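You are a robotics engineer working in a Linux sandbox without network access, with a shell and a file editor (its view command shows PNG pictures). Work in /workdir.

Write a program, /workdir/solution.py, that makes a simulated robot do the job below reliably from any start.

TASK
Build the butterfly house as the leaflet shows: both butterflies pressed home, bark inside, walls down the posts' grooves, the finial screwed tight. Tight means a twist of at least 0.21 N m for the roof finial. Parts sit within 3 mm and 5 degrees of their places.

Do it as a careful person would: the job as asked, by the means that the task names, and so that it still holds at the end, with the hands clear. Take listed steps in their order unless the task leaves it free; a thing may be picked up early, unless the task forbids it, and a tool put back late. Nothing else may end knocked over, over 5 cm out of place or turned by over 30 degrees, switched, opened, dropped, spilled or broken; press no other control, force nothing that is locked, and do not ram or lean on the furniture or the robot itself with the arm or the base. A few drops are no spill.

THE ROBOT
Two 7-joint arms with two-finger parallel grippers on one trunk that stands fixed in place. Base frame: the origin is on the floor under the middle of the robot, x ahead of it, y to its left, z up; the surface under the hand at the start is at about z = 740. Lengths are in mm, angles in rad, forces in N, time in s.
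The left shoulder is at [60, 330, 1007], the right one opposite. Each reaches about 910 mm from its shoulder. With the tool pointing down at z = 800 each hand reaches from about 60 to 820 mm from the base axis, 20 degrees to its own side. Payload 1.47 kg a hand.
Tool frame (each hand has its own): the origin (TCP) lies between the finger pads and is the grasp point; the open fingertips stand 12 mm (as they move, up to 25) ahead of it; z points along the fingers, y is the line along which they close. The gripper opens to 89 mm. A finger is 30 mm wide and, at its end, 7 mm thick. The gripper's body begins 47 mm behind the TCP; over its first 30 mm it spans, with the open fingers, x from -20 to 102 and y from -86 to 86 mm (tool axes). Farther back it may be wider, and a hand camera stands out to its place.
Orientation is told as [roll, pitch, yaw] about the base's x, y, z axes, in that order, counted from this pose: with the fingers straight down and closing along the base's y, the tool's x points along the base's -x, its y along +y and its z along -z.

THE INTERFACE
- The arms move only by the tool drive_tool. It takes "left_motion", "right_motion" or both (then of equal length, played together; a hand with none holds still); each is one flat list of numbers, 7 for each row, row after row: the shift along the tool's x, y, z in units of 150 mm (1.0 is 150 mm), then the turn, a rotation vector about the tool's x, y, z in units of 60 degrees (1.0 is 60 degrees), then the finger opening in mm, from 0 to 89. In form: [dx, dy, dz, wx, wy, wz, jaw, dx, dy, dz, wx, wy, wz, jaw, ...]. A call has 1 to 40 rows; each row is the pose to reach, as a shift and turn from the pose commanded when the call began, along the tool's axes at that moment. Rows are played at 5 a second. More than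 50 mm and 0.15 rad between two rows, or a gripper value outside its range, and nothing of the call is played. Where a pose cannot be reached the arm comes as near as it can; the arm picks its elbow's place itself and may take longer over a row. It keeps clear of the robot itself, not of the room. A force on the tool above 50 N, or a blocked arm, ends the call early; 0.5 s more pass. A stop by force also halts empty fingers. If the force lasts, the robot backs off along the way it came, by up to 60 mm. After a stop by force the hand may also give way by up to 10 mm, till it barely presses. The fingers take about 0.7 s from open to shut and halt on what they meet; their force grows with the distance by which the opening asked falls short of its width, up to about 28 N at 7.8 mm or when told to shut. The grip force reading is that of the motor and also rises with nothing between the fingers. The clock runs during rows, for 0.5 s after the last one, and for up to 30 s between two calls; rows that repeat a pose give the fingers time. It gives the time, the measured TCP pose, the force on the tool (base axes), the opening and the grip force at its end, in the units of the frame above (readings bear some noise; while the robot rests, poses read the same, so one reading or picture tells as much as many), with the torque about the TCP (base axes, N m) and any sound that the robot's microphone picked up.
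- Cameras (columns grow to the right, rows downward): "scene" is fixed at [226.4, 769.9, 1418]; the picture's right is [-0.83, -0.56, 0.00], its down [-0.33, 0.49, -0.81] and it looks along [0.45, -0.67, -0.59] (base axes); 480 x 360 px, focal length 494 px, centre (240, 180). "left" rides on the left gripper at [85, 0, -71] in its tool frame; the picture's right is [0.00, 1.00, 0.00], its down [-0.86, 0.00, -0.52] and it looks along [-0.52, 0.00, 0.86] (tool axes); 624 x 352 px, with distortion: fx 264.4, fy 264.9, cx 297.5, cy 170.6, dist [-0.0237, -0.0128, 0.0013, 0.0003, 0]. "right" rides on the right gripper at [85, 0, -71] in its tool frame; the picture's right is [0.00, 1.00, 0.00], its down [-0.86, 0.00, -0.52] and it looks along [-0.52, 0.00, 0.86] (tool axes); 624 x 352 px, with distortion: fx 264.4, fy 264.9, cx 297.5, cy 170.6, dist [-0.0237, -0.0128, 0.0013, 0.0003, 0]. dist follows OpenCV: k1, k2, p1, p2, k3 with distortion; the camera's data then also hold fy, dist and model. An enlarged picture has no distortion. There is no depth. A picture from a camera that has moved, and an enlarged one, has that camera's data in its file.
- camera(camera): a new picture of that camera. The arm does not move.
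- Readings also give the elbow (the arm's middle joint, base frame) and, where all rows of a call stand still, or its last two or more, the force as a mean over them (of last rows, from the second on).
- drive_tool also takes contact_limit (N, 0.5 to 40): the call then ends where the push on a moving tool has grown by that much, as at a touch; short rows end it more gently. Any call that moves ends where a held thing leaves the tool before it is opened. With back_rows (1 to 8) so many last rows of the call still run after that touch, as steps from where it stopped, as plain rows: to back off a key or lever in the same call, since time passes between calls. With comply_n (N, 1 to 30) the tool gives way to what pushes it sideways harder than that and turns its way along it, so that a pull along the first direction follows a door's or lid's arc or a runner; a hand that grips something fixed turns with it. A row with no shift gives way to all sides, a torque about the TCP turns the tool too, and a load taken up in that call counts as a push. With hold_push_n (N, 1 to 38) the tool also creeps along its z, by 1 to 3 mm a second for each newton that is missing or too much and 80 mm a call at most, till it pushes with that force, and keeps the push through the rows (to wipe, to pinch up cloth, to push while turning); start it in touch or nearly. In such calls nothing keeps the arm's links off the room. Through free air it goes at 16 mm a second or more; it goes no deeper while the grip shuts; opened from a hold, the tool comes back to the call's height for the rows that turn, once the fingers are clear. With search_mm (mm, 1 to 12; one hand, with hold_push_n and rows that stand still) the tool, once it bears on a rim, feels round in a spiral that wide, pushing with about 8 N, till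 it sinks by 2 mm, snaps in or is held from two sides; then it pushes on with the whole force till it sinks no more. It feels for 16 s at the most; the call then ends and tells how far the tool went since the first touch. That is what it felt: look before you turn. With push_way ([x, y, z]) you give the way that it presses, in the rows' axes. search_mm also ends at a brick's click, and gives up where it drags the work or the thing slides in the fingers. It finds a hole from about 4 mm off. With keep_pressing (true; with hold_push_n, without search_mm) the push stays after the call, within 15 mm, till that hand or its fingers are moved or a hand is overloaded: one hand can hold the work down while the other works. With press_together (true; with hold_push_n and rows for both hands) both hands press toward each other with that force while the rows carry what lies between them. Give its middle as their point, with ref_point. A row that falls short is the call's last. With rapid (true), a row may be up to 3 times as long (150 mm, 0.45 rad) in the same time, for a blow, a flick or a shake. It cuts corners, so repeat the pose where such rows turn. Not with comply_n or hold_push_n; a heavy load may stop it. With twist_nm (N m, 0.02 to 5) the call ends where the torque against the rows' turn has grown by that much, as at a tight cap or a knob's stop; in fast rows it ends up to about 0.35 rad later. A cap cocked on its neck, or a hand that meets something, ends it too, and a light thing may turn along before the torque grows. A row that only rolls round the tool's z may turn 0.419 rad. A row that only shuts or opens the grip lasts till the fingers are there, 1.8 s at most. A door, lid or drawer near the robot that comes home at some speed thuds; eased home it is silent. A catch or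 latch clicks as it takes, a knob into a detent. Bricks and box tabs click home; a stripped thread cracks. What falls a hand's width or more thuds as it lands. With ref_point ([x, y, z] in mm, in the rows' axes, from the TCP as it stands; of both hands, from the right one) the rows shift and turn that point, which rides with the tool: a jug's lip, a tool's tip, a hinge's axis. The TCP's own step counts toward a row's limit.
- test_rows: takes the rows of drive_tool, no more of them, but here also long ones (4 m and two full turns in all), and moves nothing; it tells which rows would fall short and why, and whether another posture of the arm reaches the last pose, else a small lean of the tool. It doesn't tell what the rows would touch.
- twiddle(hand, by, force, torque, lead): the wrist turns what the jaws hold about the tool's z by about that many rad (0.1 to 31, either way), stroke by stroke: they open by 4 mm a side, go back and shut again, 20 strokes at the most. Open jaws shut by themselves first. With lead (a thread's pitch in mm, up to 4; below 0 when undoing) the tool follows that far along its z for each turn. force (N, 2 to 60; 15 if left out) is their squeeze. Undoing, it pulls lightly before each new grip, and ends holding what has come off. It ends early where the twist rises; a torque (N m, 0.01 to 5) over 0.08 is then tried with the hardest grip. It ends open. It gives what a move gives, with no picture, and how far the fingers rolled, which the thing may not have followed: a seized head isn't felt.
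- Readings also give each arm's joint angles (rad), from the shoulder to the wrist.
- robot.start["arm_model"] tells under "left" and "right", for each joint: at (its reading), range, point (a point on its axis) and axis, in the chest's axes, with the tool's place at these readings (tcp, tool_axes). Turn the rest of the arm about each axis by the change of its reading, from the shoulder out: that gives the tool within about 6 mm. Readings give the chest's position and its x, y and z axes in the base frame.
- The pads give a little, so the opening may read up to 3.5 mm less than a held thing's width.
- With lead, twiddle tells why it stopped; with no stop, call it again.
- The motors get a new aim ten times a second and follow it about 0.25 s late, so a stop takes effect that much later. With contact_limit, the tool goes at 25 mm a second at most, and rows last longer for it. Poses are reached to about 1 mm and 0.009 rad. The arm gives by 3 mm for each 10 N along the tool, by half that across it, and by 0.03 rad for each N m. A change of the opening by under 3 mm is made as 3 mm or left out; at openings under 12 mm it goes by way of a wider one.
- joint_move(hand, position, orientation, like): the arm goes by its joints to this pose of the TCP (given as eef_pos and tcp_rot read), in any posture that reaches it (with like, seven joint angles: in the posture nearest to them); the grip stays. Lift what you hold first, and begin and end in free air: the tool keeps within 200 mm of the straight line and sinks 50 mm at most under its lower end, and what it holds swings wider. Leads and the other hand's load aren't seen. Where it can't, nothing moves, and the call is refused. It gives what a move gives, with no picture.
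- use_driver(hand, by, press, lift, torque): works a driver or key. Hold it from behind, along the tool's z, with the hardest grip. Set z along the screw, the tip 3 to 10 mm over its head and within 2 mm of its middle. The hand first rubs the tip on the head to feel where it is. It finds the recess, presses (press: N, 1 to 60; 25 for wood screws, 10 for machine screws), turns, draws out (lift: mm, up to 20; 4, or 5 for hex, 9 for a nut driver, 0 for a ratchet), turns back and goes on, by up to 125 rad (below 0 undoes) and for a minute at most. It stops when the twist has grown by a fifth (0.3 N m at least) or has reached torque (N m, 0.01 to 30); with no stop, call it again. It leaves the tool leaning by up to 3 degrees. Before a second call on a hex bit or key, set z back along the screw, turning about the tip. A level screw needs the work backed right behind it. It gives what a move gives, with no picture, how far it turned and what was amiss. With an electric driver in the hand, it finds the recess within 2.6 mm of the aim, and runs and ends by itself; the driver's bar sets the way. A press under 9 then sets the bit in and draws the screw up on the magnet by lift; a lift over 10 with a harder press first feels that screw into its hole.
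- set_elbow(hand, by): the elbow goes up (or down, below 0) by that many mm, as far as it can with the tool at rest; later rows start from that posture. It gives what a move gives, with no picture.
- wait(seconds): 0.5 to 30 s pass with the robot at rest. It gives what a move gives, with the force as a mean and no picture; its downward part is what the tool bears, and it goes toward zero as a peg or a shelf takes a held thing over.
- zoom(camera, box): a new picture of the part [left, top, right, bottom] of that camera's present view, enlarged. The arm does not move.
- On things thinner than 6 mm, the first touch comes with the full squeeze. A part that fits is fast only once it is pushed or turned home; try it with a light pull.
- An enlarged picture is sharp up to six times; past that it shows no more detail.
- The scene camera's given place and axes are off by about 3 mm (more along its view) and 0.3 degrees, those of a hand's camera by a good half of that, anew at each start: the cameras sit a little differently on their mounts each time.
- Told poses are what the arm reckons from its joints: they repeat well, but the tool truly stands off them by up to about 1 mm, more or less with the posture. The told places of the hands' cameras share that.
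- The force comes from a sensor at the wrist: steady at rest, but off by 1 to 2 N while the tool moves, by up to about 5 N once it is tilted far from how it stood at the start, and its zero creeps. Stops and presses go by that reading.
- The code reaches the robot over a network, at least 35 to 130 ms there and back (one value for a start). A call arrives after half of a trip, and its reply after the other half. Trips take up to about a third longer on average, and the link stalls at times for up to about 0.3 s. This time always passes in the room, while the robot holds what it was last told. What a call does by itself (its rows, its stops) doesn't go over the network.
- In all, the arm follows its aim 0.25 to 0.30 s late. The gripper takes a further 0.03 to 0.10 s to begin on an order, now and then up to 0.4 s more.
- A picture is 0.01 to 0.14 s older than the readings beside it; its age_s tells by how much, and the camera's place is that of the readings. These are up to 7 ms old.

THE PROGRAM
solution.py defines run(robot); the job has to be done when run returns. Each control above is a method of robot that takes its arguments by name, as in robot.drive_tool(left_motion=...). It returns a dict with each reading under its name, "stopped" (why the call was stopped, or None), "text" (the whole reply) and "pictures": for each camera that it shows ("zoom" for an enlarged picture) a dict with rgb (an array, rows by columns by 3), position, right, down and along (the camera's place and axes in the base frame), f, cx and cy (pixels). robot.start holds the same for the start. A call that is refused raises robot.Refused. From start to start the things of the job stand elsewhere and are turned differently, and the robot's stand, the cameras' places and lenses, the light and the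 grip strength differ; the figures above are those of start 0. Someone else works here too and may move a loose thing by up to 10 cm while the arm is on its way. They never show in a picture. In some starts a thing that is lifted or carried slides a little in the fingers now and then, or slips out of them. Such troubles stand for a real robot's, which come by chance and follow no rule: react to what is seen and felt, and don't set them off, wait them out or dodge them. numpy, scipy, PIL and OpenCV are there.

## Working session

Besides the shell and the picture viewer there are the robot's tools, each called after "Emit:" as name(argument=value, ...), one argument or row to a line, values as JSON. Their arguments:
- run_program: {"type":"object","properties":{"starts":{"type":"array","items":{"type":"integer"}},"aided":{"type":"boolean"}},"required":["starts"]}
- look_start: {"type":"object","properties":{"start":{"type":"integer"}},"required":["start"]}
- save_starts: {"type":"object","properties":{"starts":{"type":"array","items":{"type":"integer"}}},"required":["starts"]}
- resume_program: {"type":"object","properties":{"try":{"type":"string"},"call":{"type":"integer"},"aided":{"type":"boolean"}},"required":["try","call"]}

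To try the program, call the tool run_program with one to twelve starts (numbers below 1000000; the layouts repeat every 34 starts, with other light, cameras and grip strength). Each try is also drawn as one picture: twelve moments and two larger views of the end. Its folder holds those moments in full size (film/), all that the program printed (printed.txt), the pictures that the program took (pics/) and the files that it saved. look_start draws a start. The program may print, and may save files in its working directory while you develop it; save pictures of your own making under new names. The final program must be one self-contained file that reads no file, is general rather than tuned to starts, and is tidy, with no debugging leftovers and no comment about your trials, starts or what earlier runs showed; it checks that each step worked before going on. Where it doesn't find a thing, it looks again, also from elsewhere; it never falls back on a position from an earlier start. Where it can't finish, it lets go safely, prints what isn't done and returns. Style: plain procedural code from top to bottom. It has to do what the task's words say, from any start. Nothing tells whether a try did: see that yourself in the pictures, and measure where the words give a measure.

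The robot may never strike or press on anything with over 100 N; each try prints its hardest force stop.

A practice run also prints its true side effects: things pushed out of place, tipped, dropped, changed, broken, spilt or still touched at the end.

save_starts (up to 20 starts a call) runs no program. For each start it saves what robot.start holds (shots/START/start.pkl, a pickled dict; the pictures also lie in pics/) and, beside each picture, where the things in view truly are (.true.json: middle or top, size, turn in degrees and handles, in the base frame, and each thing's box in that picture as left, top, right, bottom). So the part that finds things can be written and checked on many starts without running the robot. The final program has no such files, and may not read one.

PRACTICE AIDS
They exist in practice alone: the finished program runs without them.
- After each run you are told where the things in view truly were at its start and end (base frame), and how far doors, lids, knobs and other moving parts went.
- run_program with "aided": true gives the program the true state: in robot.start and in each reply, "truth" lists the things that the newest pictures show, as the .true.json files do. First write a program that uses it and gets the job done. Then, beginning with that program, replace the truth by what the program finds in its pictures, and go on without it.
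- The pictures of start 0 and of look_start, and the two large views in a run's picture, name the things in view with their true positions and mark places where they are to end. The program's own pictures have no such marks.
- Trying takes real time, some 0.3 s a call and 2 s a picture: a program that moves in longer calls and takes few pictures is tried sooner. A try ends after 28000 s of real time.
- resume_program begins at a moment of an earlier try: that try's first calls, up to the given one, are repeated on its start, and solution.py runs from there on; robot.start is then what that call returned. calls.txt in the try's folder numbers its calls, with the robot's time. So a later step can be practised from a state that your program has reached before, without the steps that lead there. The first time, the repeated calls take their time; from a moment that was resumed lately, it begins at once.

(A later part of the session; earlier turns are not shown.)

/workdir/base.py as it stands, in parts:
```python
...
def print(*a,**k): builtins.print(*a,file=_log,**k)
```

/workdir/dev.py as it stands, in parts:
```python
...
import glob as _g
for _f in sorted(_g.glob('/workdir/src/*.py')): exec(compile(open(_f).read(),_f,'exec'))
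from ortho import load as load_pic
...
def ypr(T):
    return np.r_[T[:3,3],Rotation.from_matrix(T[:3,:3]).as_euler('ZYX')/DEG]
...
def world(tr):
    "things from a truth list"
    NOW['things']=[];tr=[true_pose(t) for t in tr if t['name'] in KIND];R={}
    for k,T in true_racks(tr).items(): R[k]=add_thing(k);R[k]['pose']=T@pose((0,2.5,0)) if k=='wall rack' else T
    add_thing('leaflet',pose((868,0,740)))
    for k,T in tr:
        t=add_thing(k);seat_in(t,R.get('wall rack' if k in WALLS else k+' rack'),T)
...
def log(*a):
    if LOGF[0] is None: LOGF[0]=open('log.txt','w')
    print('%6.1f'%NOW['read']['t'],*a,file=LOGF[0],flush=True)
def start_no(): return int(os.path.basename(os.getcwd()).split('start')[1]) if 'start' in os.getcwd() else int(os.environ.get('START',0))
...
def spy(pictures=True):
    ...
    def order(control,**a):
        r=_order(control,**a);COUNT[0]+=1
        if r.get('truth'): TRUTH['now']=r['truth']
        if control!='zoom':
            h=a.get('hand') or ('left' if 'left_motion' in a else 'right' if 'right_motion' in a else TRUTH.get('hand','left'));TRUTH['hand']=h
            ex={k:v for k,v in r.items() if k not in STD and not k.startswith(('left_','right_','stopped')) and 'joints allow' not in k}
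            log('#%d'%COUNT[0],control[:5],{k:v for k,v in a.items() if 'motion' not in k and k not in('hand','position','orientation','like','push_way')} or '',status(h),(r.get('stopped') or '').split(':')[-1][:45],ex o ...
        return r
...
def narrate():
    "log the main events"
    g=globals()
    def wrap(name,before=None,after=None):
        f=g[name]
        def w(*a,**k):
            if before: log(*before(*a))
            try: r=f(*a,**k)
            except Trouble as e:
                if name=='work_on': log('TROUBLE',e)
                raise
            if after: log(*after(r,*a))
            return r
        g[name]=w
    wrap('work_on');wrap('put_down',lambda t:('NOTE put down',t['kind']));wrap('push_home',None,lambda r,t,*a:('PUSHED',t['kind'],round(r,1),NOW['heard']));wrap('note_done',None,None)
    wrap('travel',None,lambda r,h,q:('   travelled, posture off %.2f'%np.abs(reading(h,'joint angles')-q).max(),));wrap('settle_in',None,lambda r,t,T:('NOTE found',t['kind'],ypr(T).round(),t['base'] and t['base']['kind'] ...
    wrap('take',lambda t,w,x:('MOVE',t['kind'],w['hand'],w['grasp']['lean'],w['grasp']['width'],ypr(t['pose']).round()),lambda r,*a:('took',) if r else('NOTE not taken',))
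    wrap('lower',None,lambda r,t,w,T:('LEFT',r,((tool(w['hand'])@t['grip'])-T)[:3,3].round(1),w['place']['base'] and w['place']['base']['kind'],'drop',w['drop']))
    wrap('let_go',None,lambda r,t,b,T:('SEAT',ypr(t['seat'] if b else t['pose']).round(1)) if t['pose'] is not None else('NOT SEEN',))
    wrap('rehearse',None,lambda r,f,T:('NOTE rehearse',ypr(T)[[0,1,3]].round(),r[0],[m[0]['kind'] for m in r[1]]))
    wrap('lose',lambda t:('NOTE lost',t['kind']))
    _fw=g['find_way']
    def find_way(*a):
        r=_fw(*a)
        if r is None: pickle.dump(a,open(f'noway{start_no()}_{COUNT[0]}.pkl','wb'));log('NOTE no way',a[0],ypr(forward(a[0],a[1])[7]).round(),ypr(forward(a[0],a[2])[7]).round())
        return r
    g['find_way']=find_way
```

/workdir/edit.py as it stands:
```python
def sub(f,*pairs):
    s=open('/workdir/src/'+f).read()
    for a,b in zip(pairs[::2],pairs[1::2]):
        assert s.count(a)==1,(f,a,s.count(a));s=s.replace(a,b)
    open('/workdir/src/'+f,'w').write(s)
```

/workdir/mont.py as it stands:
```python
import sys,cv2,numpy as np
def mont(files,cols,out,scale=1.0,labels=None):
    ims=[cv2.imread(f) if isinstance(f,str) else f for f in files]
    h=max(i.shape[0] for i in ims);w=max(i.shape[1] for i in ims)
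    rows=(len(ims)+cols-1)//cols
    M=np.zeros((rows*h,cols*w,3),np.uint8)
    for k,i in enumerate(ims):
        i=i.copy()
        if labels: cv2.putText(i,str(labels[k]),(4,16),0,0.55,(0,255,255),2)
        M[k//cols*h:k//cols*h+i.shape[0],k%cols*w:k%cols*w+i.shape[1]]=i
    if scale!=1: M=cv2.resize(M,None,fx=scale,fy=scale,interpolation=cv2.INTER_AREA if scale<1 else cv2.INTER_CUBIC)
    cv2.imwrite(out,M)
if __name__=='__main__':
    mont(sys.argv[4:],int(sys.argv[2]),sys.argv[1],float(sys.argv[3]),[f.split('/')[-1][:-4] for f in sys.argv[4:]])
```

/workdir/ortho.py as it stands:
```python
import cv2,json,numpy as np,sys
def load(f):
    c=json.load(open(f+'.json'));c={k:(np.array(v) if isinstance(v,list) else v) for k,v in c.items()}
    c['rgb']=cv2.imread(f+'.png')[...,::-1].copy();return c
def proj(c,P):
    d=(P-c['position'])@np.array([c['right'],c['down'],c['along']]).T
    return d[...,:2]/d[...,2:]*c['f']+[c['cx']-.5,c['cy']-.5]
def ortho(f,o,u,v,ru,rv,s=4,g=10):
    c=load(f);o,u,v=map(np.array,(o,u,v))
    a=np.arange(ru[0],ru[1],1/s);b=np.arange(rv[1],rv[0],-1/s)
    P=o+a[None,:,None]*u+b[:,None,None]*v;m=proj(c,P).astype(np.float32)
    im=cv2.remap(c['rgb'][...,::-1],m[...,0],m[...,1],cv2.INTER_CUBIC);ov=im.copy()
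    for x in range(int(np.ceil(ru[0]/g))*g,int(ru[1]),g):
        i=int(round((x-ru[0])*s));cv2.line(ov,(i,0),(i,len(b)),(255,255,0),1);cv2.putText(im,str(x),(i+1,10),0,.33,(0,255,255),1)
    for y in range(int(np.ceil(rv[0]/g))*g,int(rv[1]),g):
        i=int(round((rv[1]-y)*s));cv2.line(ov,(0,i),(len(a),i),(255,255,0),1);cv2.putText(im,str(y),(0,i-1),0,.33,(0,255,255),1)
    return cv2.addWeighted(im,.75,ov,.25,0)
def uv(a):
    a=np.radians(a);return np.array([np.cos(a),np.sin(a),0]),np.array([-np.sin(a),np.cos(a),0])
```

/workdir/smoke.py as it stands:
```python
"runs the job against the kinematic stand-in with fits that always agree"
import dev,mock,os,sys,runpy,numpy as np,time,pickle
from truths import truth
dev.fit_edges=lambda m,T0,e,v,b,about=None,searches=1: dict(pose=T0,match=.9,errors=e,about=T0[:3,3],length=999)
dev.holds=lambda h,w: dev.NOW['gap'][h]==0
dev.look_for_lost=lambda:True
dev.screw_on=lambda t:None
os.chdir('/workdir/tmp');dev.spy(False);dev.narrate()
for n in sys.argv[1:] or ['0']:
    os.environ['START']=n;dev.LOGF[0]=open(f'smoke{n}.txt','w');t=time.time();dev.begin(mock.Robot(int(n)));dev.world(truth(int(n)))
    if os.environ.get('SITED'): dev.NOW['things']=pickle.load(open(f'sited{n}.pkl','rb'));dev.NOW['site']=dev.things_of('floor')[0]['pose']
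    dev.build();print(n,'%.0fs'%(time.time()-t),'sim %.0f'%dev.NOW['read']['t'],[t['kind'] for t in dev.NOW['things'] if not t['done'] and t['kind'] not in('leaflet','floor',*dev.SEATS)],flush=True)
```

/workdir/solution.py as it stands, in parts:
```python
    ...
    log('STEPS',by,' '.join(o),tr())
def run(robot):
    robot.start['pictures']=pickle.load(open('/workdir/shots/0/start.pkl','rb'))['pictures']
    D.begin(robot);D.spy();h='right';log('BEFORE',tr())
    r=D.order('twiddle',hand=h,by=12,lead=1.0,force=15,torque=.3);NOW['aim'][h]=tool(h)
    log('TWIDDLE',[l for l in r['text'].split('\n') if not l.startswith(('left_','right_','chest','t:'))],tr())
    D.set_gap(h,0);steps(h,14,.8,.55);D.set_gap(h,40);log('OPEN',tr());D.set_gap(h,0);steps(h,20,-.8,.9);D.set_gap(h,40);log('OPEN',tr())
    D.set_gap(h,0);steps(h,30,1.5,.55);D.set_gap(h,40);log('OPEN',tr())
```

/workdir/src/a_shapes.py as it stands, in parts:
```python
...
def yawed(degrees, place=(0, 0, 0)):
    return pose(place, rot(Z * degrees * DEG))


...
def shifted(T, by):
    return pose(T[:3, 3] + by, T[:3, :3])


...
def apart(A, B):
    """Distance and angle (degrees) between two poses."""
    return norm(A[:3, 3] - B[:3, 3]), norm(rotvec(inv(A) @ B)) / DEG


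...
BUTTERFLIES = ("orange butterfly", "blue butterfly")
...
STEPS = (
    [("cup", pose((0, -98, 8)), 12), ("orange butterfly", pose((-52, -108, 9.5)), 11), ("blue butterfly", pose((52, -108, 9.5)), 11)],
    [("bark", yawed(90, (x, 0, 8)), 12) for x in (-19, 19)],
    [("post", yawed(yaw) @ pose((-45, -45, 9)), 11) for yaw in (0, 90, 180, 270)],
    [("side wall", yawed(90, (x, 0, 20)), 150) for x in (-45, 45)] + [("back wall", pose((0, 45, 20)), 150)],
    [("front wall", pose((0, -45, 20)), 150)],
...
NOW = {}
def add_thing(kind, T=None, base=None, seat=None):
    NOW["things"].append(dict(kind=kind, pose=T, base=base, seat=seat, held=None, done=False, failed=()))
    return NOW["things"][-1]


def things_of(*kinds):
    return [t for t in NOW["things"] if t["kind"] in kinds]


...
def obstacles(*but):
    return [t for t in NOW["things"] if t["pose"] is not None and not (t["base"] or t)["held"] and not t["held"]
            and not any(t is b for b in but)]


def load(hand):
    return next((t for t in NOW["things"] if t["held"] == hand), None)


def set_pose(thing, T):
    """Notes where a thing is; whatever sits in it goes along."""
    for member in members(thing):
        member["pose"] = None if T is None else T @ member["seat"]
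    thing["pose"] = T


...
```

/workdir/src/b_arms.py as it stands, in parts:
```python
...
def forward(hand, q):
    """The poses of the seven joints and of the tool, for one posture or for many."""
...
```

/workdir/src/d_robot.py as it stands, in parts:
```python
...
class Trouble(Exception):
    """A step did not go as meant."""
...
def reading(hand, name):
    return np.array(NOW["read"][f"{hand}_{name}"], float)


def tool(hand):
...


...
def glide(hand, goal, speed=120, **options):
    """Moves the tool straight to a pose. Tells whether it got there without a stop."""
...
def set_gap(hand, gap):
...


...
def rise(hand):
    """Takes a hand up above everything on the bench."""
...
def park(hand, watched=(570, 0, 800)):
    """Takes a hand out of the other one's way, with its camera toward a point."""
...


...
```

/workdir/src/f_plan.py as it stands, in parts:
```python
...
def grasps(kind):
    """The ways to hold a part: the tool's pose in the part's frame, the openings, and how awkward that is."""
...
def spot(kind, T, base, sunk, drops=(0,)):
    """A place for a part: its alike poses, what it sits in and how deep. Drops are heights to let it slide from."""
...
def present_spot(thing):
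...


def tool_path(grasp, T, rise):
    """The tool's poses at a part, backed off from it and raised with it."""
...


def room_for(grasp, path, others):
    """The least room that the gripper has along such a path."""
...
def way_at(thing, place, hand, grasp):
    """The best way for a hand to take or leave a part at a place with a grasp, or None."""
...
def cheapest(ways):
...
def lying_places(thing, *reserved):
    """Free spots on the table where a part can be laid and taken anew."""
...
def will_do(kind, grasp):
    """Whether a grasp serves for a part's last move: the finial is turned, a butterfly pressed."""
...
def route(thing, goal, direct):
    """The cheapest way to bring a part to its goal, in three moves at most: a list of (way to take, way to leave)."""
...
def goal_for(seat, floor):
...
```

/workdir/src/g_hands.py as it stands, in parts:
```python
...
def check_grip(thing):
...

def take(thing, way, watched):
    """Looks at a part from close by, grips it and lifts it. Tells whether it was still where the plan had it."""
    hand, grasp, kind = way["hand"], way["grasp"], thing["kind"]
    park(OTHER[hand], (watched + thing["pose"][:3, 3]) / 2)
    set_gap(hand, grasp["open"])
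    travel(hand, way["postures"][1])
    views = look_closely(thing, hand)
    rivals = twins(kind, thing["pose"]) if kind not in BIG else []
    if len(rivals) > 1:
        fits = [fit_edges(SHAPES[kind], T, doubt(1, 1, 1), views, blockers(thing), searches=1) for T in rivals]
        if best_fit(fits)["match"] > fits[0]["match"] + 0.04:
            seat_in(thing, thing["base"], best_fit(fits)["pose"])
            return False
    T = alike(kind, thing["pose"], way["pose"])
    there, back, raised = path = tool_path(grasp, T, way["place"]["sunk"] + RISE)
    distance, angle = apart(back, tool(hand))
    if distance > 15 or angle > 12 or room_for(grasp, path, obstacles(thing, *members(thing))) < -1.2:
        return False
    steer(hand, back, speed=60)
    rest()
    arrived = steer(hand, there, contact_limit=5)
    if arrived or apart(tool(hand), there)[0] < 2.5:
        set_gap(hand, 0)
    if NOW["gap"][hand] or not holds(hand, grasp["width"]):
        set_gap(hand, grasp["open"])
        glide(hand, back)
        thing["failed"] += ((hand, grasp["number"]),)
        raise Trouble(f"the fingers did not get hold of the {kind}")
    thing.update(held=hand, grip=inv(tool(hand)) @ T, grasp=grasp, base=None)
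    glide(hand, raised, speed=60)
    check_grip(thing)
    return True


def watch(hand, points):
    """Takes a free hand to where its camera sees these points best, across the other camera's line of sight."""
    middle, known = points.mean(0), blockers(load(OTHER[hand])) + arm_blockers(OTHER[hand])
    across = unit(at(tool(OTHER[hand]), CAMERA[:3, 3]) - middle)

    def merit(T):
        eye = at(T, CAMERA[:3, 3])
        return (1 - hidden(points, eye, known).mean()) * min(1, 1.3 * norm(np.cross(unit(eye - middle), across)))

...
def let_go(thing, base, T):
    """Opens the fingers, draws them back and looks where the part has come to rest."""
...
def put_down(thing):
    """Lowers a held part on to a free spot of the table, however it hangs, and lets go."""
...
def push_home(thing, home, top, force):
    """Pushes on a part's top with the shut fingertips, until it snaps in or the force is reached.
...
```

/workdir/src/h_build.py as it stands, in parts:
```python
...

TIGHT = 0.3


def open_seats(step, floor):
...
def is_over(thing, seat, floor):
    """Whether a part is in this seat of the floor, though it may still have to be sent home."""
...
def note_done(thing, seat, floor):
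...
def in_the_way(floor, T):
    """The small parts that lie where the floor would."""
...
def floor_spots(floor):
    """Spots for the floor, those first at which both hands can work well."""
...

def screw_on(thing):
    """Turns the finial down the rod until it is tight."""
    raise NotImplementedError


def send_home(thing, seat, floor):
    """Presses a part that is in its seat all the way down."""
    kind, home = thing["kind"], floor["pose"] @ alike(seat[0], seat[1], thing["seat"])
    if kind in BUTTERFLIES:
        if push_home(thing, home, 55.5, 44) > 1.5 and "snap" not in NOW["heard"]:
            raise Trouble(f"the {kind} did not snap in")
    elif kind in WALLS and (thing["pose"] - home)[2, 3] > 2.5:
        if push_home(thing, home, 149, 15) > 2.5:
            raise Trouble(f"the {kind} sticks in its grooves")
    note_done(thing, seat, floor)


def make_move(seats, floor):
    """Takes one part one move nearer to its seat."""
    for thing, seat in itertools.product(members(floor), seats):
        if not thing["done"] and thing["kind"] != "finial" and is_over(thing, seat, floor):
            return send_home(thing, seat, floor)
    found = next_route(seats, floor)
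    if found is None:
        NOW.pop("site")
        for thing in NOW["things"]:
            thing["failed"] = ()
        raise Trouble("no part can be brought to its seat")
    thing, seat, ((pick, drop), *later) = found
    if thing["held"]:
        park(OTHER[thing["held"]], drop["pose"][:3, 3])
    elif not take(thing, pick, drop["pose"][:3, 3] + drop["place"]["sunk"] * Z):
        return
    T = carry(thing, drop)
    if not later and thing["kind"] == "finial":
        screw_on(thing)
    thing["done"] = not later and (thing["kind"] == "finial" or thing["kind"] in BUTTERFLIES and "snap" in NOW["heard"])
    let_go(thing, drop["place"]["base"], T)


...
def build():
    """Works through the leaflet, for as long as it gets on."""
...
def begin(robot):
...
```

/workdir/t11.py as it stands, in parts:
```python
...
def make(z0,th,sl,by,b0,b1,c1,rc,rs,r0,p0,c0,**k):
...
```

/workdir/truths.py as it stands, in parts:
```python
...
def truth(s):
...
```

```bash
cd /workdir && grep " wait " runs/018_start0/log.txt | sed -E "s/\{'seconds': 0.5\}//" | cut -c1-130 | awk 'NR%2==0'; cat runs/018_start0/printed.txt; tail -5 runs/018_start0/calls.txt | cut -c1-300
```

```text
1454.1 #9 wait  r at [537.9  77.3 999.6] gap 28.7 f [0.7, 0.8, 0.1] m [-0.04, 0.09, 0.14]  
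1457.7 #13 wait  r at [537.9  77.3 999.6] gap 28.7 f [0.6, 0.3, 0.1] m [-0.07, 0.07, 0.26]  
1461.4 #17 wait  r at [537.9  77.4 999.6] gap 28.7 f [1.0, 0.5, 0.1] m [-0.01, 0.03, 0.28]  
1465.0 #21 wait  r at [537.8  77.4 999.6] gap 28.7 f [0.3, -0.4, 0.3] m [-0.1, 0.1, 0.29]  
1468.7 #25 wait  r at [537.8  77.4 999.6] gap 28.7 f [0.8, 0.3, 0.1] m [-0.03, 0.11, 0.23]  
1472.3 #29 wait  r at [537.7  77.4 999.6] gap 28.7 f [0.5, 0.0, 0.3] m [-0.11, 0.07, 0.29]  
1476.0 #33 wait  r at [537.9  77.4 999.7] gap 28.7 f [0.3, -0.2, 0.1] m [-0.05, 0.01, 0.24]  
1479.9 #39 wait  r at [538.   77.5 999.7] gap 40.3 f [0.5, 0.2, 0.0] m [-0.03, 0.07, -0.01]  
1484.8 #46 wait  r at [537.8  77.4 999.7] gap 28.7 f [-0.2, 0.2, 0.3] m [-0.17, 0.07, -0.09]  
1488.6 #50 wait  r at [537.6  77.3 999.6] gap 28.7 f [-0.2, -0.1, 0.3] m [-0.09, 0.07, -0.19]  
1492.3 #54 wait  r at [537.6  77.3 999.6] gap 28.7 f [0.8, 0.6, 0.2] m [-0.02, 0.1, -0.27]  
1495.9 #58 wait  r at [537.7  77.2 999.6] gap 28.7 f [0.6, 0.6, 0.2] m [-0.12, 0.07, -0.22]  
1499.6 #62 wait  r at [537.7  77.2 999.7] gap 28.7 f [0.3, 0.8, 0.5] m [-0.13, 0.13, -0.24]  
1503.2 #66 wait  r at [537.8  77.2 999.7] gap 28.7 f [0.0, 0.5, 0.6] m [-0.17, 0.01, -0.19]  
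1506.9 #70 wait  r at [537.8  77.1 999.7] gap 28.7 f [0.1, 0.4, 0.3] m [-0.06, 0.02, -0.22]  
1510.5 #74 wait  r at [537.8  77.1 999.7] gap 28.7 f [0.1, 0.5, 0.1] m [-0.06, 0.03, -0.22]  
1514.2 #78 wait  r at [537.8  77.1 999.8] gap 28.7 f [0.0, 0.6, 0.2] m [-0.05, 0.08, -0.23]  
1517.8 #82 wait  r at [537.8  77.1 999.8] gap 28.7 f [0.5, 0.1, 0.1] m [0.06, 0.19, -0.2]  
1523.0 #91 wait  r at [537.7  77.  999.9] gap 28.7 f [0.6, 0.7, 0.2] m [0.01, 0.1, 0.23]  
1526.7 #95 wait  r at [537.7  77.1 999.8] gap 28.7 f [0.4, 0.4, 0.3] m [-0.02, 0.09, 0.16]  
1530.4 #99 wait  r at [537.6  77.2 999.8] gap 28.7 f [1.0, 0.5, 0.2] m [-0.06, 0.06, 0.28]  
1534.0 #103 wait  r at [537.6  77.2 999.8] gap 28.7 f [0.9, 0.5, 0.3] m [-0.06, 0.03, 0.24]  
1537.7 #107 wait  r at [537.5  77.2 999.8] gap 28.7 f [0.6, 0.1, 0.3] m [-0.05, 0.08, 0.27]  
1541.3 #111 wait  r at [537.7  77.1 999.8] gap 28.7 f [1.0, 0.6, 0.2] m [0.05, 0.05, 0.25]  
1544.9 #115 wait  r at [538.   77.1 999.8] gap 28.4 f [1.7, 0.5, 0.5] m [-0.14, 0.02, 0.23]  
1548.6 #119 wait  r at [537.9  77.1 999.8] gap 28.4 f [0.6, 0.4, 0.5] m [-0.03, 0.04, 0.25]  
1552.2 #123 wait  r at [537.1  77.3 999.9] gap 28.7 f [-0.8, 0.1, 0.6] m [-0.08, 0.09, 0.22]  
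1555.9 #127 wait  r at [537.9  77.4 999.8] gap 28.7 f [-0.9, -0.5, 1.0] m [-0.24, 0.07, 0.24]  
1559.6 #131 wait  r at [ 537.3   77.2 1000. ] gap 28.7 f [-0.5, -0.5, 0.8] m [-0.18, 0.09, 0.21]  
1563.2 #135 wait  r at [537.9  77.3 999.9] gap 28.7 f [0.8, 2.4, 0.5] m [-0.26, 0.05, 0.09]  
1567.0 #139 wait  r at [537.6  77.5 999.7] gap 28.7 f [-0.1, 0.4, 0.6] m [-0.11, 0.06, 0.14]  
1570.8 #143 wait  r at [537.1  77.6 999.7] gap 28.7 f [0.3, 1.3, 0.8] m [-0.32, 0.1, 0.1]  
1574.4 #147 wait  r at [537.5  77.8 999.8] gap 28.7 f [-1.3, 1.2, 0.4] m [-0.2, 0.13, 0.11]  
1578.3 #153 wait  r at [537.8  77.5 999.6] gap 39.6 f [0.6, 0.4, 0.5] m [-0.07, 0.08, 0.0]  
1277 1576.3 s zoom
1278 1577.3 s drive_tool
1279 1578.3 s wait
1280 1578.4 s zoom
1281 1578.4 s zoom
```

```bash
cd /workdir && cp -r src tmp/src_bak4
python - <<'EOF'
from edit import sub
sub('g_hands.py',
'''def take(thing, way, watched):
    """Looks at a part from close by, grips it and lifts it. Tells whether it was still where the plan had it."""''',
'''def grip(thing, way, watched):
    """Looks at a part from close by and grips it. Tells whether it was still where the plan had it."""''',
'''    there, back, raised = path = tool_path(grasp, T, way["place"]["sunk"] + RISE)
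    distance, angle = apart(back, tool(hand))''',
'''    there, back, _ = path = tool_path(grasp, T, way["place"]["sunk"] + RISE)
    distance, angle = apart(back, tool(hand))''',
'''    glide(hand, raised, speed=60)
    check_grip(thing)
    return True
''',
'''    return True


def take(thing, way, watched):
    """Grips a part and lifts it clear. Tells whether it was still where the plan had it."""
    if not grip(thing, way, watched):
        return False
    glide(way["hand"], shifted(NOW["aim"][way["hand"]], (way["place"]["sunk"] + RISE) * Z), speed=60)
    check_grip(thing)
    return True
''')
sub('h_build.py',
'''TIGHT = 0.3
''','''PITCH = 1.0
TIGHT = 0.24
''',
'''def screw_on(thing):
    """Turns the finial down the rod until it is tight."""
    raise NotImplementedError
''',
'''def twist_felt(hand):
    twists = []
    for _ in range(4):
        order("wait", seconds=0.5)
        twists.append(reading(hand, "moment")[2])
    return np.mean(twists)


def screw_on(thing, floor, home):
    """Turns the gripped finial down the rod, measures the twist that it takes, and lets go."""
    hand, twist = thing["held"], 0
    with contextlib.suppress(Trouble):
        park(OTHER[hand], home[:3, 3])
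    for _ in range(3):
        reply = order("twiddle", hand=hand, by=31, lead=PITCH, force=15, torque=TIGHT + 0.06)
        NOW["aim"][hand] = tool(hand)
        thing["sunk"] += reply["fingers rolled"] / (2 * np.pi) * PITCH
        if reply["stopped"] and thing["sunk"] > 3.5:
            break
    for _ in range(5):
        set_gap(hand, thing["grasp"]["open"])
        glide(hand, NOW["aim"][hand] @ yawed(-8))
        slack = twist_felt(hand)
        set_gap(hand, 0)
        check_grip(thing)
        glide(hand, NOW["aim"][hand] @ yawed(8))
        twist = twist_felt(hand) - slack
        if twist > TIGHT:
            break
    thing["done"] = twist > TIGHT and thing["sunk"] > 3.5
    let_go(thing, floor, home)
    if not thing["done"]:
        raise Trouble("the finial is not tight")
''',
'''    if kind in BUTTERFLIES:
        if push_home(thing, home, 55.5, 44) > 1.5 and "snap" not in NOW["heard"]:''',
'''    if kind == "finial":
        way = cheapest(way_at(thing, present_spot(thing), hand, grasp)
                       for hand in HANDS for grasp in grasps(kind) if will_do(kind, grasp))
        if way is None or not grip(thing, way, home[:3, 3]):
            raise Trouble("the finial could not be gripped on its rod")
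        screw_on(thing, floor, floor["pose"] @ seat[1])
    elif kind in BUTTERFLIES:
        if push_home(thing, home, 55.5, 44) > 1.5 and "snap" not in NOW["heard"]:''',
'''        if not thing["done"] and thing["kind"] != "finial" and is_over(thing, seat, floor):''',
'''        if not thing["done"] and is_over(thing, seat, floor):''',
'''        screw_on(thing)
    thing["done"] = not later and (thing["kind"] == "finial" or thing["kind"] in BUTTERFLIES and "snap" in NOW["heard"])
''',
'''        thing["sunk"] = 0
        return screw_on(thing, floor, T)
    thing["done"] = not later and thing["kind"] in BUTTERFLIES and "snap" in NOW["heard"]
''')
sub('a_shapes.py','done=False, failed=()))','done=False, failed=(), sunk=0))')
open('/workdir/src/h_build.py','a').write('''

def run(robot):
    begin(robot)
    build()
    for hand in HANDS:
        with contextlib.suppress(Trouble):
            if load(hand):
                put_down(load(hand))
            rise(hand)
            park(hand)
    missing = [seat[0] for step in STEPS for seat in open_seats(step, things_of("floor")[0])]
    print("Not done: " + ", ".join(missing) if missing else "The butterfly house is built.")
''')
open('/workdir/make.py','w').write('''"make.py: the final file. make.py dev: the same with logging (a frozen copy of src)"
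import sys,glob,shutil,os,time
if len(sys.argv)>1:
    d='/workdir/tmp/frozen%d'%time.time();shutil.copytree('/workdir/src',d)
    open('/workdir/solution.py','w').write("""import sys,os; sys.path.insert(0,'/workdir'); os.environ['SRC']='%s'
import dev as D
def run(robot):
    if 'left' not in robot.start.get('pictures',{}): robot.start['pictures']=D.pickle.load(open('/workdir/shots/%%d/start.pkl'%%(D.start_no()%%34),'rb'))['pictures']
    D.spy();D.narrate();D.run(robot);D.log('NOTE end',[t['kind'] for t in D.NOW['things'] if not t['done']][5:])
"""%d)
else: open('/workdir/solution.py','w').write(''.join(open(f).read() for f in sorted(glob.glob('/workdir/src/*.py'))))
''')
s=open('/workdir/dev.py').read()
s=s.replace("_g.glob('/workdir/src/*.py')","_g.glob(os.environ.get('SRC','/workdir/src')+'/*.py')")
s=s.replace("    wrap('lose',","    wrap('twist_felt',None,lambda r,h:('TWIDDLE twist %.3f'%r,))\n    wrap('lose',")
open('/workdir/dev.py','w').write(s)
s=open('/workdir/smoke.py').read()
s=s.replace("dev.screw_on=lambda t:None","dev.screw_on=lambda t,f,h:(t.update(done=True),dev.let_go(t,f,h))")
open('/workdir/smoke.py','w').write(s)
EOF
cat t6.py; cat t5.py; grep -E "^(27|32)" tmp/t6.txt tmp/t6b.txt | cut -c1-300; export OMP_NUM_THREADS=1; python t23.py 32 bark | head -40
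```

```text
"offline siting and routes; caches the sited world"
import dev
from dev import *
from truths import truth
for s in map(int,sys.argv[1:]):
    world(truth(s));fl=things_of('floor')[0];t0=time.time();out=[]
    m,mv=rehearse(fl,fl['pose']);best=(m+.5*(fl['pose'][0,3]>595),mv,fl['pose']);out.append(m)
    for T in itertools.islice(floor_spots(fl),12):
        if best[0]>0:
            r=rehearse(fl,T);out.append(r[0]);best=min(best,(*r,T),key=lambda o:o[0])
    for t,a,b in best[1]: seat_in(t,b['place']['base'],b['pose'])
    pickle.dump(NOW['things'],open(f'tmp/sited{s}.pkl','wb'))
    o=[]
    for step in STEPS:
        while found:=next_route(open_seats(step,fl),fl):
            t,seat,r=found;set_pose(t,fl['pose']@seat[1]);note_done(t,seat,fl)
            o.append(seat[0][:2]+':'+'>'.join(a['hand'][0]+str(a['grasp']['lean']) for a,b in r))
        o+=[x[0].upper() for x in open_seats(step,fl)]
    print(s,'%.0fs'%(time.time()-t0),out,ypr(best[2])[[0,1,3]].round().astype(int),[m[0]['kind'][:3] for m in best[1]],' '.join(x for x in o if '>' in x or x.isupper() or int(x.split(':')[1][1:])>22),flush=True)
"offline survey"
import dev,mock
from dev import *
dev.STATIONS=STATIONS[:1]
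_bf=dev.best_fit;_hc=dev.has_its_colour
def bf(fits):
    f=_bf(fits);who=sys._getframe(1);th=who.f_locals['thing'];kind=th['kind'];d=versus(dict(kind=kind,pose=f['pose']),tr)
    sc=who.f_locals.get('here');sc='s%.2f'%sc[-1][0] if sc else ''
    LOG.append(f"{kind[:4]}{'R' if 'rack' in kind else ''} {sc}m{f['match']:.2f}"+(f"({d[0]:.0f},{d[1]:.0f})!!" if d[0]>4 or d[1]>4 else ''));return f
def hc(thing,T,views,known):
    r=_hc(thing,T,views,known);LOG[-1]+='c%.2f'%colour_scorer(SHAPES[thing['kind']],views,known)[0](T[None])[1][0]+('' if r else 'X');return r
dev.best_fit=bf;dev.has_its_colour=hc
for s in map(int,sys.argv[1:]) if sys.argv[1:] else SURV:
    r=mock.SurveyRobot(s);begin(r);tr=tiles_of(s)[1];tr=tr+list(true_racks(tr).items());LOG=[]
    t=time.time();look_for_lost()
    print(s,'%.0fs'%(time.time()-t),r.zooms,'LOST',[t['kind'] for t in lost()],'; '.join(LOG),flush=True)
    pickle.dump(NOW['things'],open(f'tmp/things{s}.pkl','wb'))
tmp/t6.txt:27 178s [2, 1, 1, 1, 1, 1, 1, 2, 2, 1, 1, 1, 1] [530  10  90] ['flo'] or:r60>r0 BLUE BUTTERFLY ba:r35 ba:l35 si:l30 ba:l30 fi:r90>r45>r0
tmp/t6b.txt:32 57s [3, inf, 1, inf, 1, inf, 1] [580 115  70] ['flo'] or:r60>r0 bl:r20>l20 ba:l35 BARK fi:r60>l45>l0
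[580. 115. 740.  70.   0.   0.]
4 35 0 [ 571.   91.  859. -110.] room 6.0 wall rack ['l', 'r'] ['l', 'r'] ['l', 'r']
5 50 0 [570.  87. 858.  70.] room 2.2 floor ['l', 'r'] ['l', 'r'] ['l', 'r']
6 50 0 [577. 107. 858.  70.] room -7.4 front wall ['l'] ['l'] ['l']
6 50 0 [ 570.   87.  858. -110.] room 3.6 bark ['l'] ['l'] ['l']
7 70 0 [ 578.  110.  854. -110.] room -7.5 front wall [] ['l'] ['l']
7 70 0 [569.  84. 854.  70.] room -3.2 bark [] ['l'] ['l']
8 70 0 [578. 110. 854.  70.] room -7.5 front wall [] ['l'] ['l']
9 90 0 [581. 117. 849.  70.] room -7.6 front wall [] ['l'] ['l']
11 65 0 [ 582.  120.  860. -110.] room -7.7 front wall [] ['l'] ['l']
11 65 0 [565.  74. 860.  70.] room 4.4 bark ['l'] ['l'] ['l']
12 65 0 [582. 120. 860.  70.] room -7.6 front wall [] ['l'] ['l']
13 45 0 [ 581.  119.  872. -110.] room -7.6 floor ['l'] ['l'] ['l']
13 45 0 [566.  75. 872.  70.] room 4.4 floor ['l', 'r'] ['l', 'r'] ['l', 'r']
14 45 0 [581. 119. 872.  70.] room -7.6 front wall ['l'] ['l'] ['l']
14 45 0 [ 566.   75.  872. -110.] room 6.0 wall rack ['l', 'r'] ['l', 'r'] ['l', 'r']<sys>:0: UserWarning: Gimbal lock detected. Setting third angle to zero since it is not possible to uniquely determine all angles.
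```

```bash
cd /workdir && export OMP_NUM_THREADS=1; (timeout 560 python smoke.py 32 2>&1 | tail -20 > tmp/s32.out &) ; timeout 560 python smoke.py 27 2>&1 | tail -20; sleep 5; cat tmp/s32.out; for s in 27 32; do grep -E "MOVE|TROUBLE|NOTE" tmp/smoke$s.txt | cut -c1-110 | grep -v rehearse | head -40; done
```

```text
    ~~~~~~~^^^^^^^^^^^^^^^^^^^^^^^^
  File "/workdir/dev.py", line 145, in w
    try: r=f(*a,**k)
           ~^^^^^^^^
  File "/workdir/src/h_build.py", line 210, in work_on
    site_floor(floor)
    ~~~~~~~~~~^^^^^^^
  File "/workdir/src/h_build.py", line 103, in site_floor
    missed, moves = rehearse(floor, floor["pose"])
                    ~~~~~~~~^^^^^^^^^^^^^^^^^^^^^^
  File "/workdir/dev.py", line 145, in w
    try: r=f(*a,**k)
           ~^^^^^^^^
  File "/workdir/src/h_build.py", line 72, in rehearse
    while found := next_route(open_seats(step, floor), floor):
                   ~~~~~~~~~~^^^^^^^^^^^^^^^^^^^^^^^^^^^^^^^^
  File "/workdir/src/h_build.py", line 39, in next_route
    and is_free(thing, floor["pose"] @ seat[1], floor)]
                       ~~~~~~~~~~~~~~^~~~~~~~~
ValueError: matmul: Input operand 0 does not have enough dimensions (has 0, gufunc core with signature (n?,k),(k,m?)->(n?,m?) requires 1)
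   0.0 MOVE floor right 0 6 [630. -34. 740.  69.   0.   0.]
  24.1 MOVE cup right 0 30 [ 458. -403.  740.   80.    0.    0.]
  49.9 MOVE orange butterfly right 60 47.5 [ 522. -415.  745.   57.    0.   80.]
  81.8 MOVE orange butterfly right 0 33.5 [ 486. -329.  749. -177.    0.    0.]
 108.2 TROUBLE no part can be brought to its seat
 108.2 TROUBLE no part can be brought to its seat
 108.2 TROUBLE no part can be brought to its seat
   0.0 MOVE floor left 20 6 [718.  64. 740. -89.   0.   0.]
  16.1 NOTE no way left [ 716.   66. 1012.  121.   20.  180.] [ 581.  112. 1002.  -80.   20. -180.]
  16.1 TROUBLE there is no free way
  16.1 NOTE put down floor
  19.5 NOTE lost floor
```

```bash
cd /workdir && export OMP_NUM_THREADS=1; cat t22.py t21.py; python t22.py 27 "blue butterfly" "orange butterfly" 2>&1 | head -30; python -c "
from truths import truth
for t in truth(27):
    if any(k in t['name'] for k in ('stem','bark','cup','fini')): print(t['name'],t['centre'],t['yaw'],t['tilt'])"; ls tmp/noway*
```

```text
"why a part has no way"
import dev
from dev import *
from truths import truth
s=int(sys.argv[1]);kind=sys.argv[2];world(truth(s))
for t in NOW['things']:
    if t['kind'] in sys.argv[3:]: t['pose']=None
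th=things_of(kind)[0];print(ypr(th['pose']),[(t['kind'],ypr(t['pose'])[[0,1,3]].round().tolist()) for t in obstacles(th) if norm((t['pose']-th['pose'])[:2,3])<200])
pl=present_spot(th);others=obstacles(th)
for g in grasps(kind):
    for T in pl['poses']:
        if (T@g['tool'])[2,2]>.2: continue
        p=tool_path(g,T,pl['sunk']+RISE);r=room_for(g,p,others)
        if r>-25:
            c=[room_for(g,p,[o]) for o in others];print(g['number'],g['lean'],g['width'],ypr(p[0])[:3].round(),'room %.1f'%r,others[np.argmin(c)]['kind'],'table' if room_for(g,p,[])<=r else '',[h[0] for h in HANDS if reach(h,p,others)],[h[0] for h in HANDS if reach(h,p,[])])
from dev import *
for f in sys.argv[1:]:
    a=pickle.load(open(f,'rb'));t=time.time();w=find_way(*a)
    print(f,'%.1fs'%(time.time()-t),None if w is None else forward(a[0],w)[7][:,:3,3].round().astype(int).tolist())
[ 520.02 -368.43  768.69  160.     -0.    103.  ] [('bark rack', [480.0, -244.0, -87.0]), ('bark', [478.0, -203.0, 3.0]), ('roof', [661.0, -261.0, -91.0]), ('cup', [458.0, -403.0, 80.0]), ('finial', [706.0, -412.0, -104.0])]
0 100 47.5 [ 539. -317.  776.] room -6.5 bark rack  ['r'] ['r']
1 100 47.5 [ 539. -317.  776.] room -6.5 bark rack  ['r'] ['r']
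2 80 47.5 [ 540. -313.  775.] room -10.5 bark rack  ['r'] ['r']
3 80 47.5 [ 540. -313.  775.] room -10.5 bark rack  ['r'] ['r']
4 60 47.5 [ 542. -308.  772.] room -8.9 bark rack  ['r'] ['r']
5 60 47.5 [ 542. -308.  772.] room -10.3 bark rack  ['r'] ['r']
6 40 47.5 [ 543. -305.  767.] room -10.7 bark rack  [] ['r']
20 90 14 [ 533. -334.  780.] room -5.6 bark rack  ['r'] ['r']
21 90 14 [ 533. -334.  780.] room -5.6 bark rack  ['r'] ['r']
24 110 14 [ 530. -341.  782.] room -6.1 bark rack  ['r'] ['r']
25 110 14 [ 530. -341.  782.] room -6.1 bark rack  ['r'] ['r']
26 100 13.4 [ 524. -358.  788.] room 0.8 bark rack  ['r'] ['r']
27 100 13.4 [ 524. -358.  788.] room 0.8 bark rack  ['r'] ['r']
bark strip [475.0, -153.0, 810.0] -87.0 0
bark strip [478.0, -203.0, 810.0] -87.0 0
copper nectar cup [458.0, -403.0, 754.0] 80.0 0
roof finial [687.0, -407.0, 754.0] -104.0 92
orange stem butterfly [546.0, -431.0, 752.0] 57.0 80
blue stem butterfly [530.0, -341.0, 764.0] 160.0 103
tmp/noway0_1175.pkl
tmp/noway2_609.pkl
tmp/noway32_15.pkl
tmp/noway3_2082.pkl
tmp/noway3_2379.pkl
tmp/noway4_491.pkl
tmp/noway6_1929.pkl
tmp/noway6_1930.pkl
```

```bash
cd /workdir && export OMP_NUM_THREADS=1; cat > t24.py <<'EOF'
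from dev import *
NOW['things']=pickle.load(open('tmp/sited27.pkl','rb'));fl=things_of('floor')[0]
for x in STEPS[0][:2]:
    t=things_of(x[0])[0];set_pose(t,fl['pose']@x[1]);note_done(t,x,fl)
th=things_of('blue butterfly')[0]
picks=[w for h in HANDS for g in grasps(th['kind']) if (w:=way_at(th,present_spot(th),h,g))]
print([(w['hand'],w['grasp']['number']) for w in picks])
L=lying_places(th);print(len(L),ypr(L[0]['poses'][0]))
for w in picks:
    print([bool(way_at(th,p,w['hand'],w['grasp'])) for p in L])
    p=tool_path(w['grasp'],L[0]['poses'][0],35);print(room_for(w['grasp'],p,obstacles(th)),room_for(w['grasp'],p,[]),ypr(p[0]))
print(len(route(th,goal_for(STEPS[0][2],fl),False)))
EOF
python t24.py; python t21.py tmp/noway32_15.pkl; cat t19.py
```

```text
[('right', 26), ('right', 27)]
24 [ 570.   -421.19  746.23    0.      0.     80.  ]
[False, False, False, False, False, False, False, False, False, False, False, False, False, False, False, False, False, False, False, False, False, False, False, False]
-1.2277861351008141 -1.2277861351008141 [ 570.   -423.7   768.12   90.     20.    180.  ]
[False, False, False, False, False, False, False, False, False, False, False, False, False, False, False, False, False, False, False, False, False, False, False, False]
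-1.2277861351008141 -1.2277861351008141 [ 570.   -423.7   768.12  -90.    -20.    180.  ]
0
tmp/noway32_15.pkl 15.0s None
"why no way"
import dev
from dev import *
for f in sys.argv[1:]:
    hand,a,b,balls,things,loaded=pickle.load(open(f,'rb'));print(f,a,b)
    for q in(a,b):
        T=forward(hand,q)[7];o=[]
        for h in(0,30,60,90,120,150,180,220):
            v=follow(hand,q[None],shifted(T,h*Z))
            if np.isnan(v).any(): o.append('nan');continue
            fr=forward(hand,v);B=np.concatenate([placed(fr[7],balls),link_balls(fr)],1);c=[clearance(B,[t],40.)[0] for t in things];i=np.argmin(c)
            o.append('%d:%.0f %s s%.1f'%(h,c[i],things[i]['kind'][:4],strain(v)[0]))
        print('  ',' | '.join(o))
```

```bash
cd /workdir && export OMP_NUM_THREADS=1; python t19.py tmp/noway32_15.pkl; python - <<'EOF'
from dev import *
hand,a,b,balls,things,loaded=pickle.load(open('tmp/noway32_15.pkl','rb'))
print([(t['kind'],ypr(t['pose'])[[0,1,2,3]].round().tolist()) for t in things if t['kind'] in BIG+('hand',)])
for k in np.linspace(0,1,11):
    q=a+(b-a)*k;print(ypr(forward(hand,q)[7]).round())
EOF
```

```text
tmp/noway32_15.pkl [0.17 0.65 0.24 1.11 0.09 1.12 2.43] [ 0.42  0.52  0.13  1.24 -0.33  1.63 -0.83]
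   0:30 wall s0.0 | 30:40 wall s0.0 | 60:40 wall s0.3 | 90:40 wall sinf | nan | nan | nan | nan
   0:20 wall s0.1 | 30:38 side s0.1 | 60:38 side s0.1 | 90:38 side s0.5 | nan | nan | nan | nan
[('wall rack', [687.0, 291.0, 740.0, -111.0]), ('post rack', [484.0, 207.0, 740.0, 68.0]), ('bark rack', [509.0, -148.0, 740.0, -91.0]), ('roof', [704.0, -116.0, 740.0, -4.0]), ('hand', [420.0, -490.0, 1130.0, -112.0])]
[ 716.   66. 1012.  121.   20.  180.]
[ 701.   65. 1006.   99.   15.  174.]
[ 686.   66. 1001.   79.    9.  172.]
[671.  68. 997.  59.   4. 173.]
[656.  72. 994.  39.  -0. 176.]
[642.  76. 992.  19.  -1. 180.]
[ 629.   82.  992.   -1.    0. -176.]
[ 616.   88.  992.  -21.    4. -173.]
[ 604.   96.  994.  -40.    9. -172.]
[ 592.  104.  997.  -60.   15. -175.]
[ 581.  112. 1002.  -80.   20. -180.]
```

```bash
cd /workdir && export OMP_NUM_THREADS=1; cat > t25.py <<'EOF'
from dev import *
from truths import truth
world(truth(int(sys.argv[1])));fl=things_of('floor')[0]
print([(t['kind'][:6],ypr(t['pose'])[[0,1,3]].round().tolist()) for t in NOW['things'] if t['kind'] in BIG+SMALL])
print('picks',[(h[0],g['number'],g['lean']) for h in HANDS for g in grasps('floor') if way_at(fl,present_spot(fl),h,g)])
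for T in itertools.islice(floor_spots(fl),12):
    print(ypr(T)[[0,1,3]],[t['kind'] for t in in_the_way(fl,T)],[(h[0],g['number']) for h in HANDS for g in grasps('floor') if way_at(fl,spot('floor',T,None,0),h,g)])
EOF
python t25.py 32 2>/dev/null; cat tmp/t6.txt tmp/t6b.txt | cut -c1-170
```

```text
[('wall r', [687.0, 291.0, -111.0]), ('post r', [484.0, 207.0, 68.0]), ('bark r', [509.0, -148.0, -91.0]), ('floor', [718.0, 64.0, -89.0]), ('roof', [704.0, -116.0, -4.0]), ('cup', [478.0, -330.0, -51.0]), ('finial', [571.0, -248.0, 136.0]), ('orange', [815.0, -306.0, -69.0]), ('blue b', [692.0, -248.0, -30.0])]
picks [('l', 16, 20), ('l', 17, 20)]
[580.  70.  90.] [] [('l', 0), ('l', 1), ('l', 2), ('l', 3), ('l', 4), ('l', 5), ('l', 6), ('l', 7), ('l', 8), ('l', 9), ('l', 10), ('l', 11), ('l', 12), ('l', 13), ('l', 14), ('l', 15), ('r', 0), ('r', 1), ('r', 4), ('r', 5), ('r', 6), ('r', 7), ('r', 10), ('r', 11), ('r', 12), ('r', 13), ('r', 16), ('r', 17)]
[580. 115.  70.] [] [('l', 0), ('l', 1), ('l', 2), ('l', 3), ('l', 4), ('l', 5), ('l', 6), ('l', 7), ('l', 8), ('l', 9), ('l', 10), ('l', 11), ('l', 12), ('l', 13), ('l', 14), ('l', 15), ('l', 16), ('l', 17), ('r', 4), ('r', 5), ('r', 10), ('r', 11), ('r', 16), ('r', 17)]
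[560.  55. 160.] [] [('l', 0), ('l', 1), ('l', 2), ('l', 3), ('l', 6), ('l', 7), ('l', 8), ('l', 9), ('l', 12), ('l', 13), ('l', 14), ('l', 15), ('r', 0), ('r', 1), ('r', 2), ('r', 3), ('r', 4), ('r', 5), ('r', 6), ('r', 7), ('r', 8), ('r', 9), ('r', 12), ('r', 13), ('r', 14), ('r', 15)]
[590. 115. -20.] [] [('l', 0), ('l', 1), ('l', 4), ('l', 5), ('l', 6), ('l', 7), ('l', 10), ('l', 11), ('l', 12), ('l', 13), ('l', 16), ('l', 17), ('r', 10), ('r', 11), ('r', 16), ('r', 17)]
[590.  40. 130.] [] [('l', 0), ('l', 1), ('l', 2), ('l', 3), ('l', 6), ('l', 7), ('l', 8), ('l', 9), ('l', 12), ('l', 13), ('l', 14), ('l', 15), ('r', 0), ('r', 1), ('r', 4), ('r', 5), ('r', 6), ('r', 7), ('r', 8), ('r', 9), ('r', 10), ('r', 11), ('r', 12), ('r', 13), ('r', 14), ('r', 15)]
[590. 100.  20.] [] [('l', 0), ('l', 1), ('l', 4), ('l', 5), ('l', 6), ('l', 7), ('l', 10), ('l', 11), ('l', 12), ('l', 13), ('l', 14), ('l', 15), ('l', 16), ('l', 17), ('r', 4), ('r', 5), ('r', 10), ('r', 11), ('r', 16), ('r', 17)]
12 68s [0, 1, 1, 0] [570 -50  90] ['flo'] or:r40>r0 bl:r90>r20>r0 ba:r35 ba:l35 fi:r70>r45>r0
27 178s [2, 1, 1, 1, 1, 1, 1, 2, 2, 1, 1, 1, 1] [530  10  90] ['flo'] or:r60>r0 BLUE BUTTERFLY ba:r35 ba:l35 si:l30 ba:l30 fi:r90>r45>r0
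0 20s [0] [540  76 115] [] or:r60>l20 bl:r40>l20 ba:r35 ba:r0>l35 fi:r45>r0
1 38s [3, 0] [600  55 110] ['fin', 'flo'] or:r60>l20 cu:r20>l20 bl:r40>l0 ba:r35 ba:l35 fi:l45>l0
2 26s [3, 0] [560 -80  90] ['flo'] or:r60>r0 bl:r40>r0 ba:r35 ba:l45 si:r70 si:l30 fr:r50 fi:r45>r0
3 20s [0] [528 125  84] [] or:r40>r0 bl:r40>l0 ba:r35 ba:r0>l45 fi:r45>l0
4 48s [1, 0] [530  40  90] ['flo'] or:r80>r20>r0 bl:r40>r20 ba:r35 ba:l35 fi:r60>r45>r0
5 53s [1, 1, 0] [530 100  90] ['flo'] or:r60>r0 bl:r40>r20 ba:r35 ba:l35 si:l40 fr:l20>l10 fi:r70>r45>r0
6 30s [4, 0] [530 -65  90] ['blu', 'flo'] or:r40>r0 ba:r35 ba:r0>l45 fi:r60>r45>r0
7 39s [4, 0] [560 100  90] ['blu', 'flo'] or:r90>r20>r20 ba:r35 ba:l35 fi:l45>r0>l0
8 41s [1, inf, 0] [550  10 -90] ['blu', 'flo'] or:r80>r20>r0 bl:l110>r40>r0 ba:r50 ba:r35 si:l50 fi:l90>l45>l0
9 38s [3, 0] [550  25 -90] ['ora', 'flo'] bl:r60>r0 ba:l35 ba:r35 si:l20>l0 ba:l20>l0 fi:r110>l45>l0
10 20s [0] [532  34 122] [] or:r100>r20>r0 bl:r60>r20 ba:r35 ba:r35 fi:r45>r0
11 63s [2, 2, 1, 2, 0] [550  55 -90] ['ora', 'flo'] bl:r80>r0 ba:l35 ba:r35 si:l50 ba:l50 fi:l90>l45>l0
13 49s [1, 1, 0] [550  55 -90] ['flo'] or:r20>r0 bl:r20>r0 ba:r50 ba:r35 fi:l45>r30>r0
14 53s [6, 1, 0] [550  10 -90] ['ora', 'flo'] bl:r60>r0 ba:r45 ba:r35 ba:l20>l0 fi:r90>r45>r0
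15 23s [0] [ 543  -13 -178] [] or:r90>r20>r0 bl:r60>r0 ba:r45 ba:l35 si:l30 fi:r110>l45>l0
16 50s [1, 1, 0] [550  25 -90] ['flo'] or:r60>r0 bl:l60>r0 ba:l35 ba:r35 ba:l20>l0 fi:r90>r45>r0
17 40s [4, 0] [610 130  90] ['flo'] cu:r0>l0 or:r80>l20 bl:r60>l0 ba:r35 ba:l35 fi:r70>r45>l0
18 39s [1, 0] [530 115  90] ['flo'] or:r40>r0 bl:r60>l20 ba:r35 ba:l45 fi:r90>r45>l0
19 47s [1, 1, 0] [550 145 -90] ['ora', 'flo'] bl:r20>r0 ba:r50 ba:l35 fi:r70>r45>l0
20 39s [3, 0] [550  55 -90] ['flo'] or:r20>r0 bl:r60>r0 ba:r50 ba:r35 fi:r60>r45>r0
21 54s [5, 1, 0] [550 100 -90] ['fin', 'flo'] or:r40>r0 bl:r40>r0 ba:r45 ba:r35 fi:l45>r0>l0
22 32s [2, 0] [530  10  90] ['flo'] or:r40>r0 bl:l80>r20>r0 ba:r35 ba:l35 si:l30 fi:r45>r0
23 39s [0, 0] [530 115  90] ['flo'] or:l20>l0 bl:r40>l0 ba:r35 ba:l35 fi:r60>r45>l0
24 111s [1, 1, 1, 2, 1, 1, 1, 0] [510  85  90] ['flo'] or:r60>l20 bl:r60>r20 ba:r35 ba:r65>l65>l45 fi:r90>r45>r0
25 37s [0, 0] [550 115 -90] ['flo'] or:r80>r0 bl:r40>r0 ba:l35 ba:r35 ba:l20>l0 fi:r90>r45>l0
26 40s [6, 0] [560  55  90] ['flo'] or:r20>r0 bl:r90>r20>r20 ba:r35 ba:l35 fi:l110>l45>l0
28 36s [1, 0] [530  25  80] ['blu', 'flo'] cu:r45>r0 or:r80>r0 ba:r35 ba:l35 fi:r45>r0
29 37s [1, 0] [530  25  90] ['flo'] or:r20>r0 bl:r60>r20 ba:r35 ba:r0>l35 fi:r60>r45>r0
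30 28s [2, 0] [550  25 -90] ['ora', 'flo'] bl:r60>r0 ba:l35 ba:r35 si:l50 fi:r90>r45>r0
31 34s [2, 1, 0] [550  10 -90] ['ora', 'flo'] bl:r80>r0 ba:r45 ba:r35 fi:r45>r0
32 57s [3, inf, 1, inf, 1, inf, 1] [580 115  70] ['flo'] or:r60>r0 bl:r20>l20 ba:l35 BARK fi:r60>l45>l0
33 62s [6, 1, 1, 0] [550 100 -90] ['ora', 'flo'] bl:r20>r0 ba:l35 ba:r35 fi:r110>r45>l0
```

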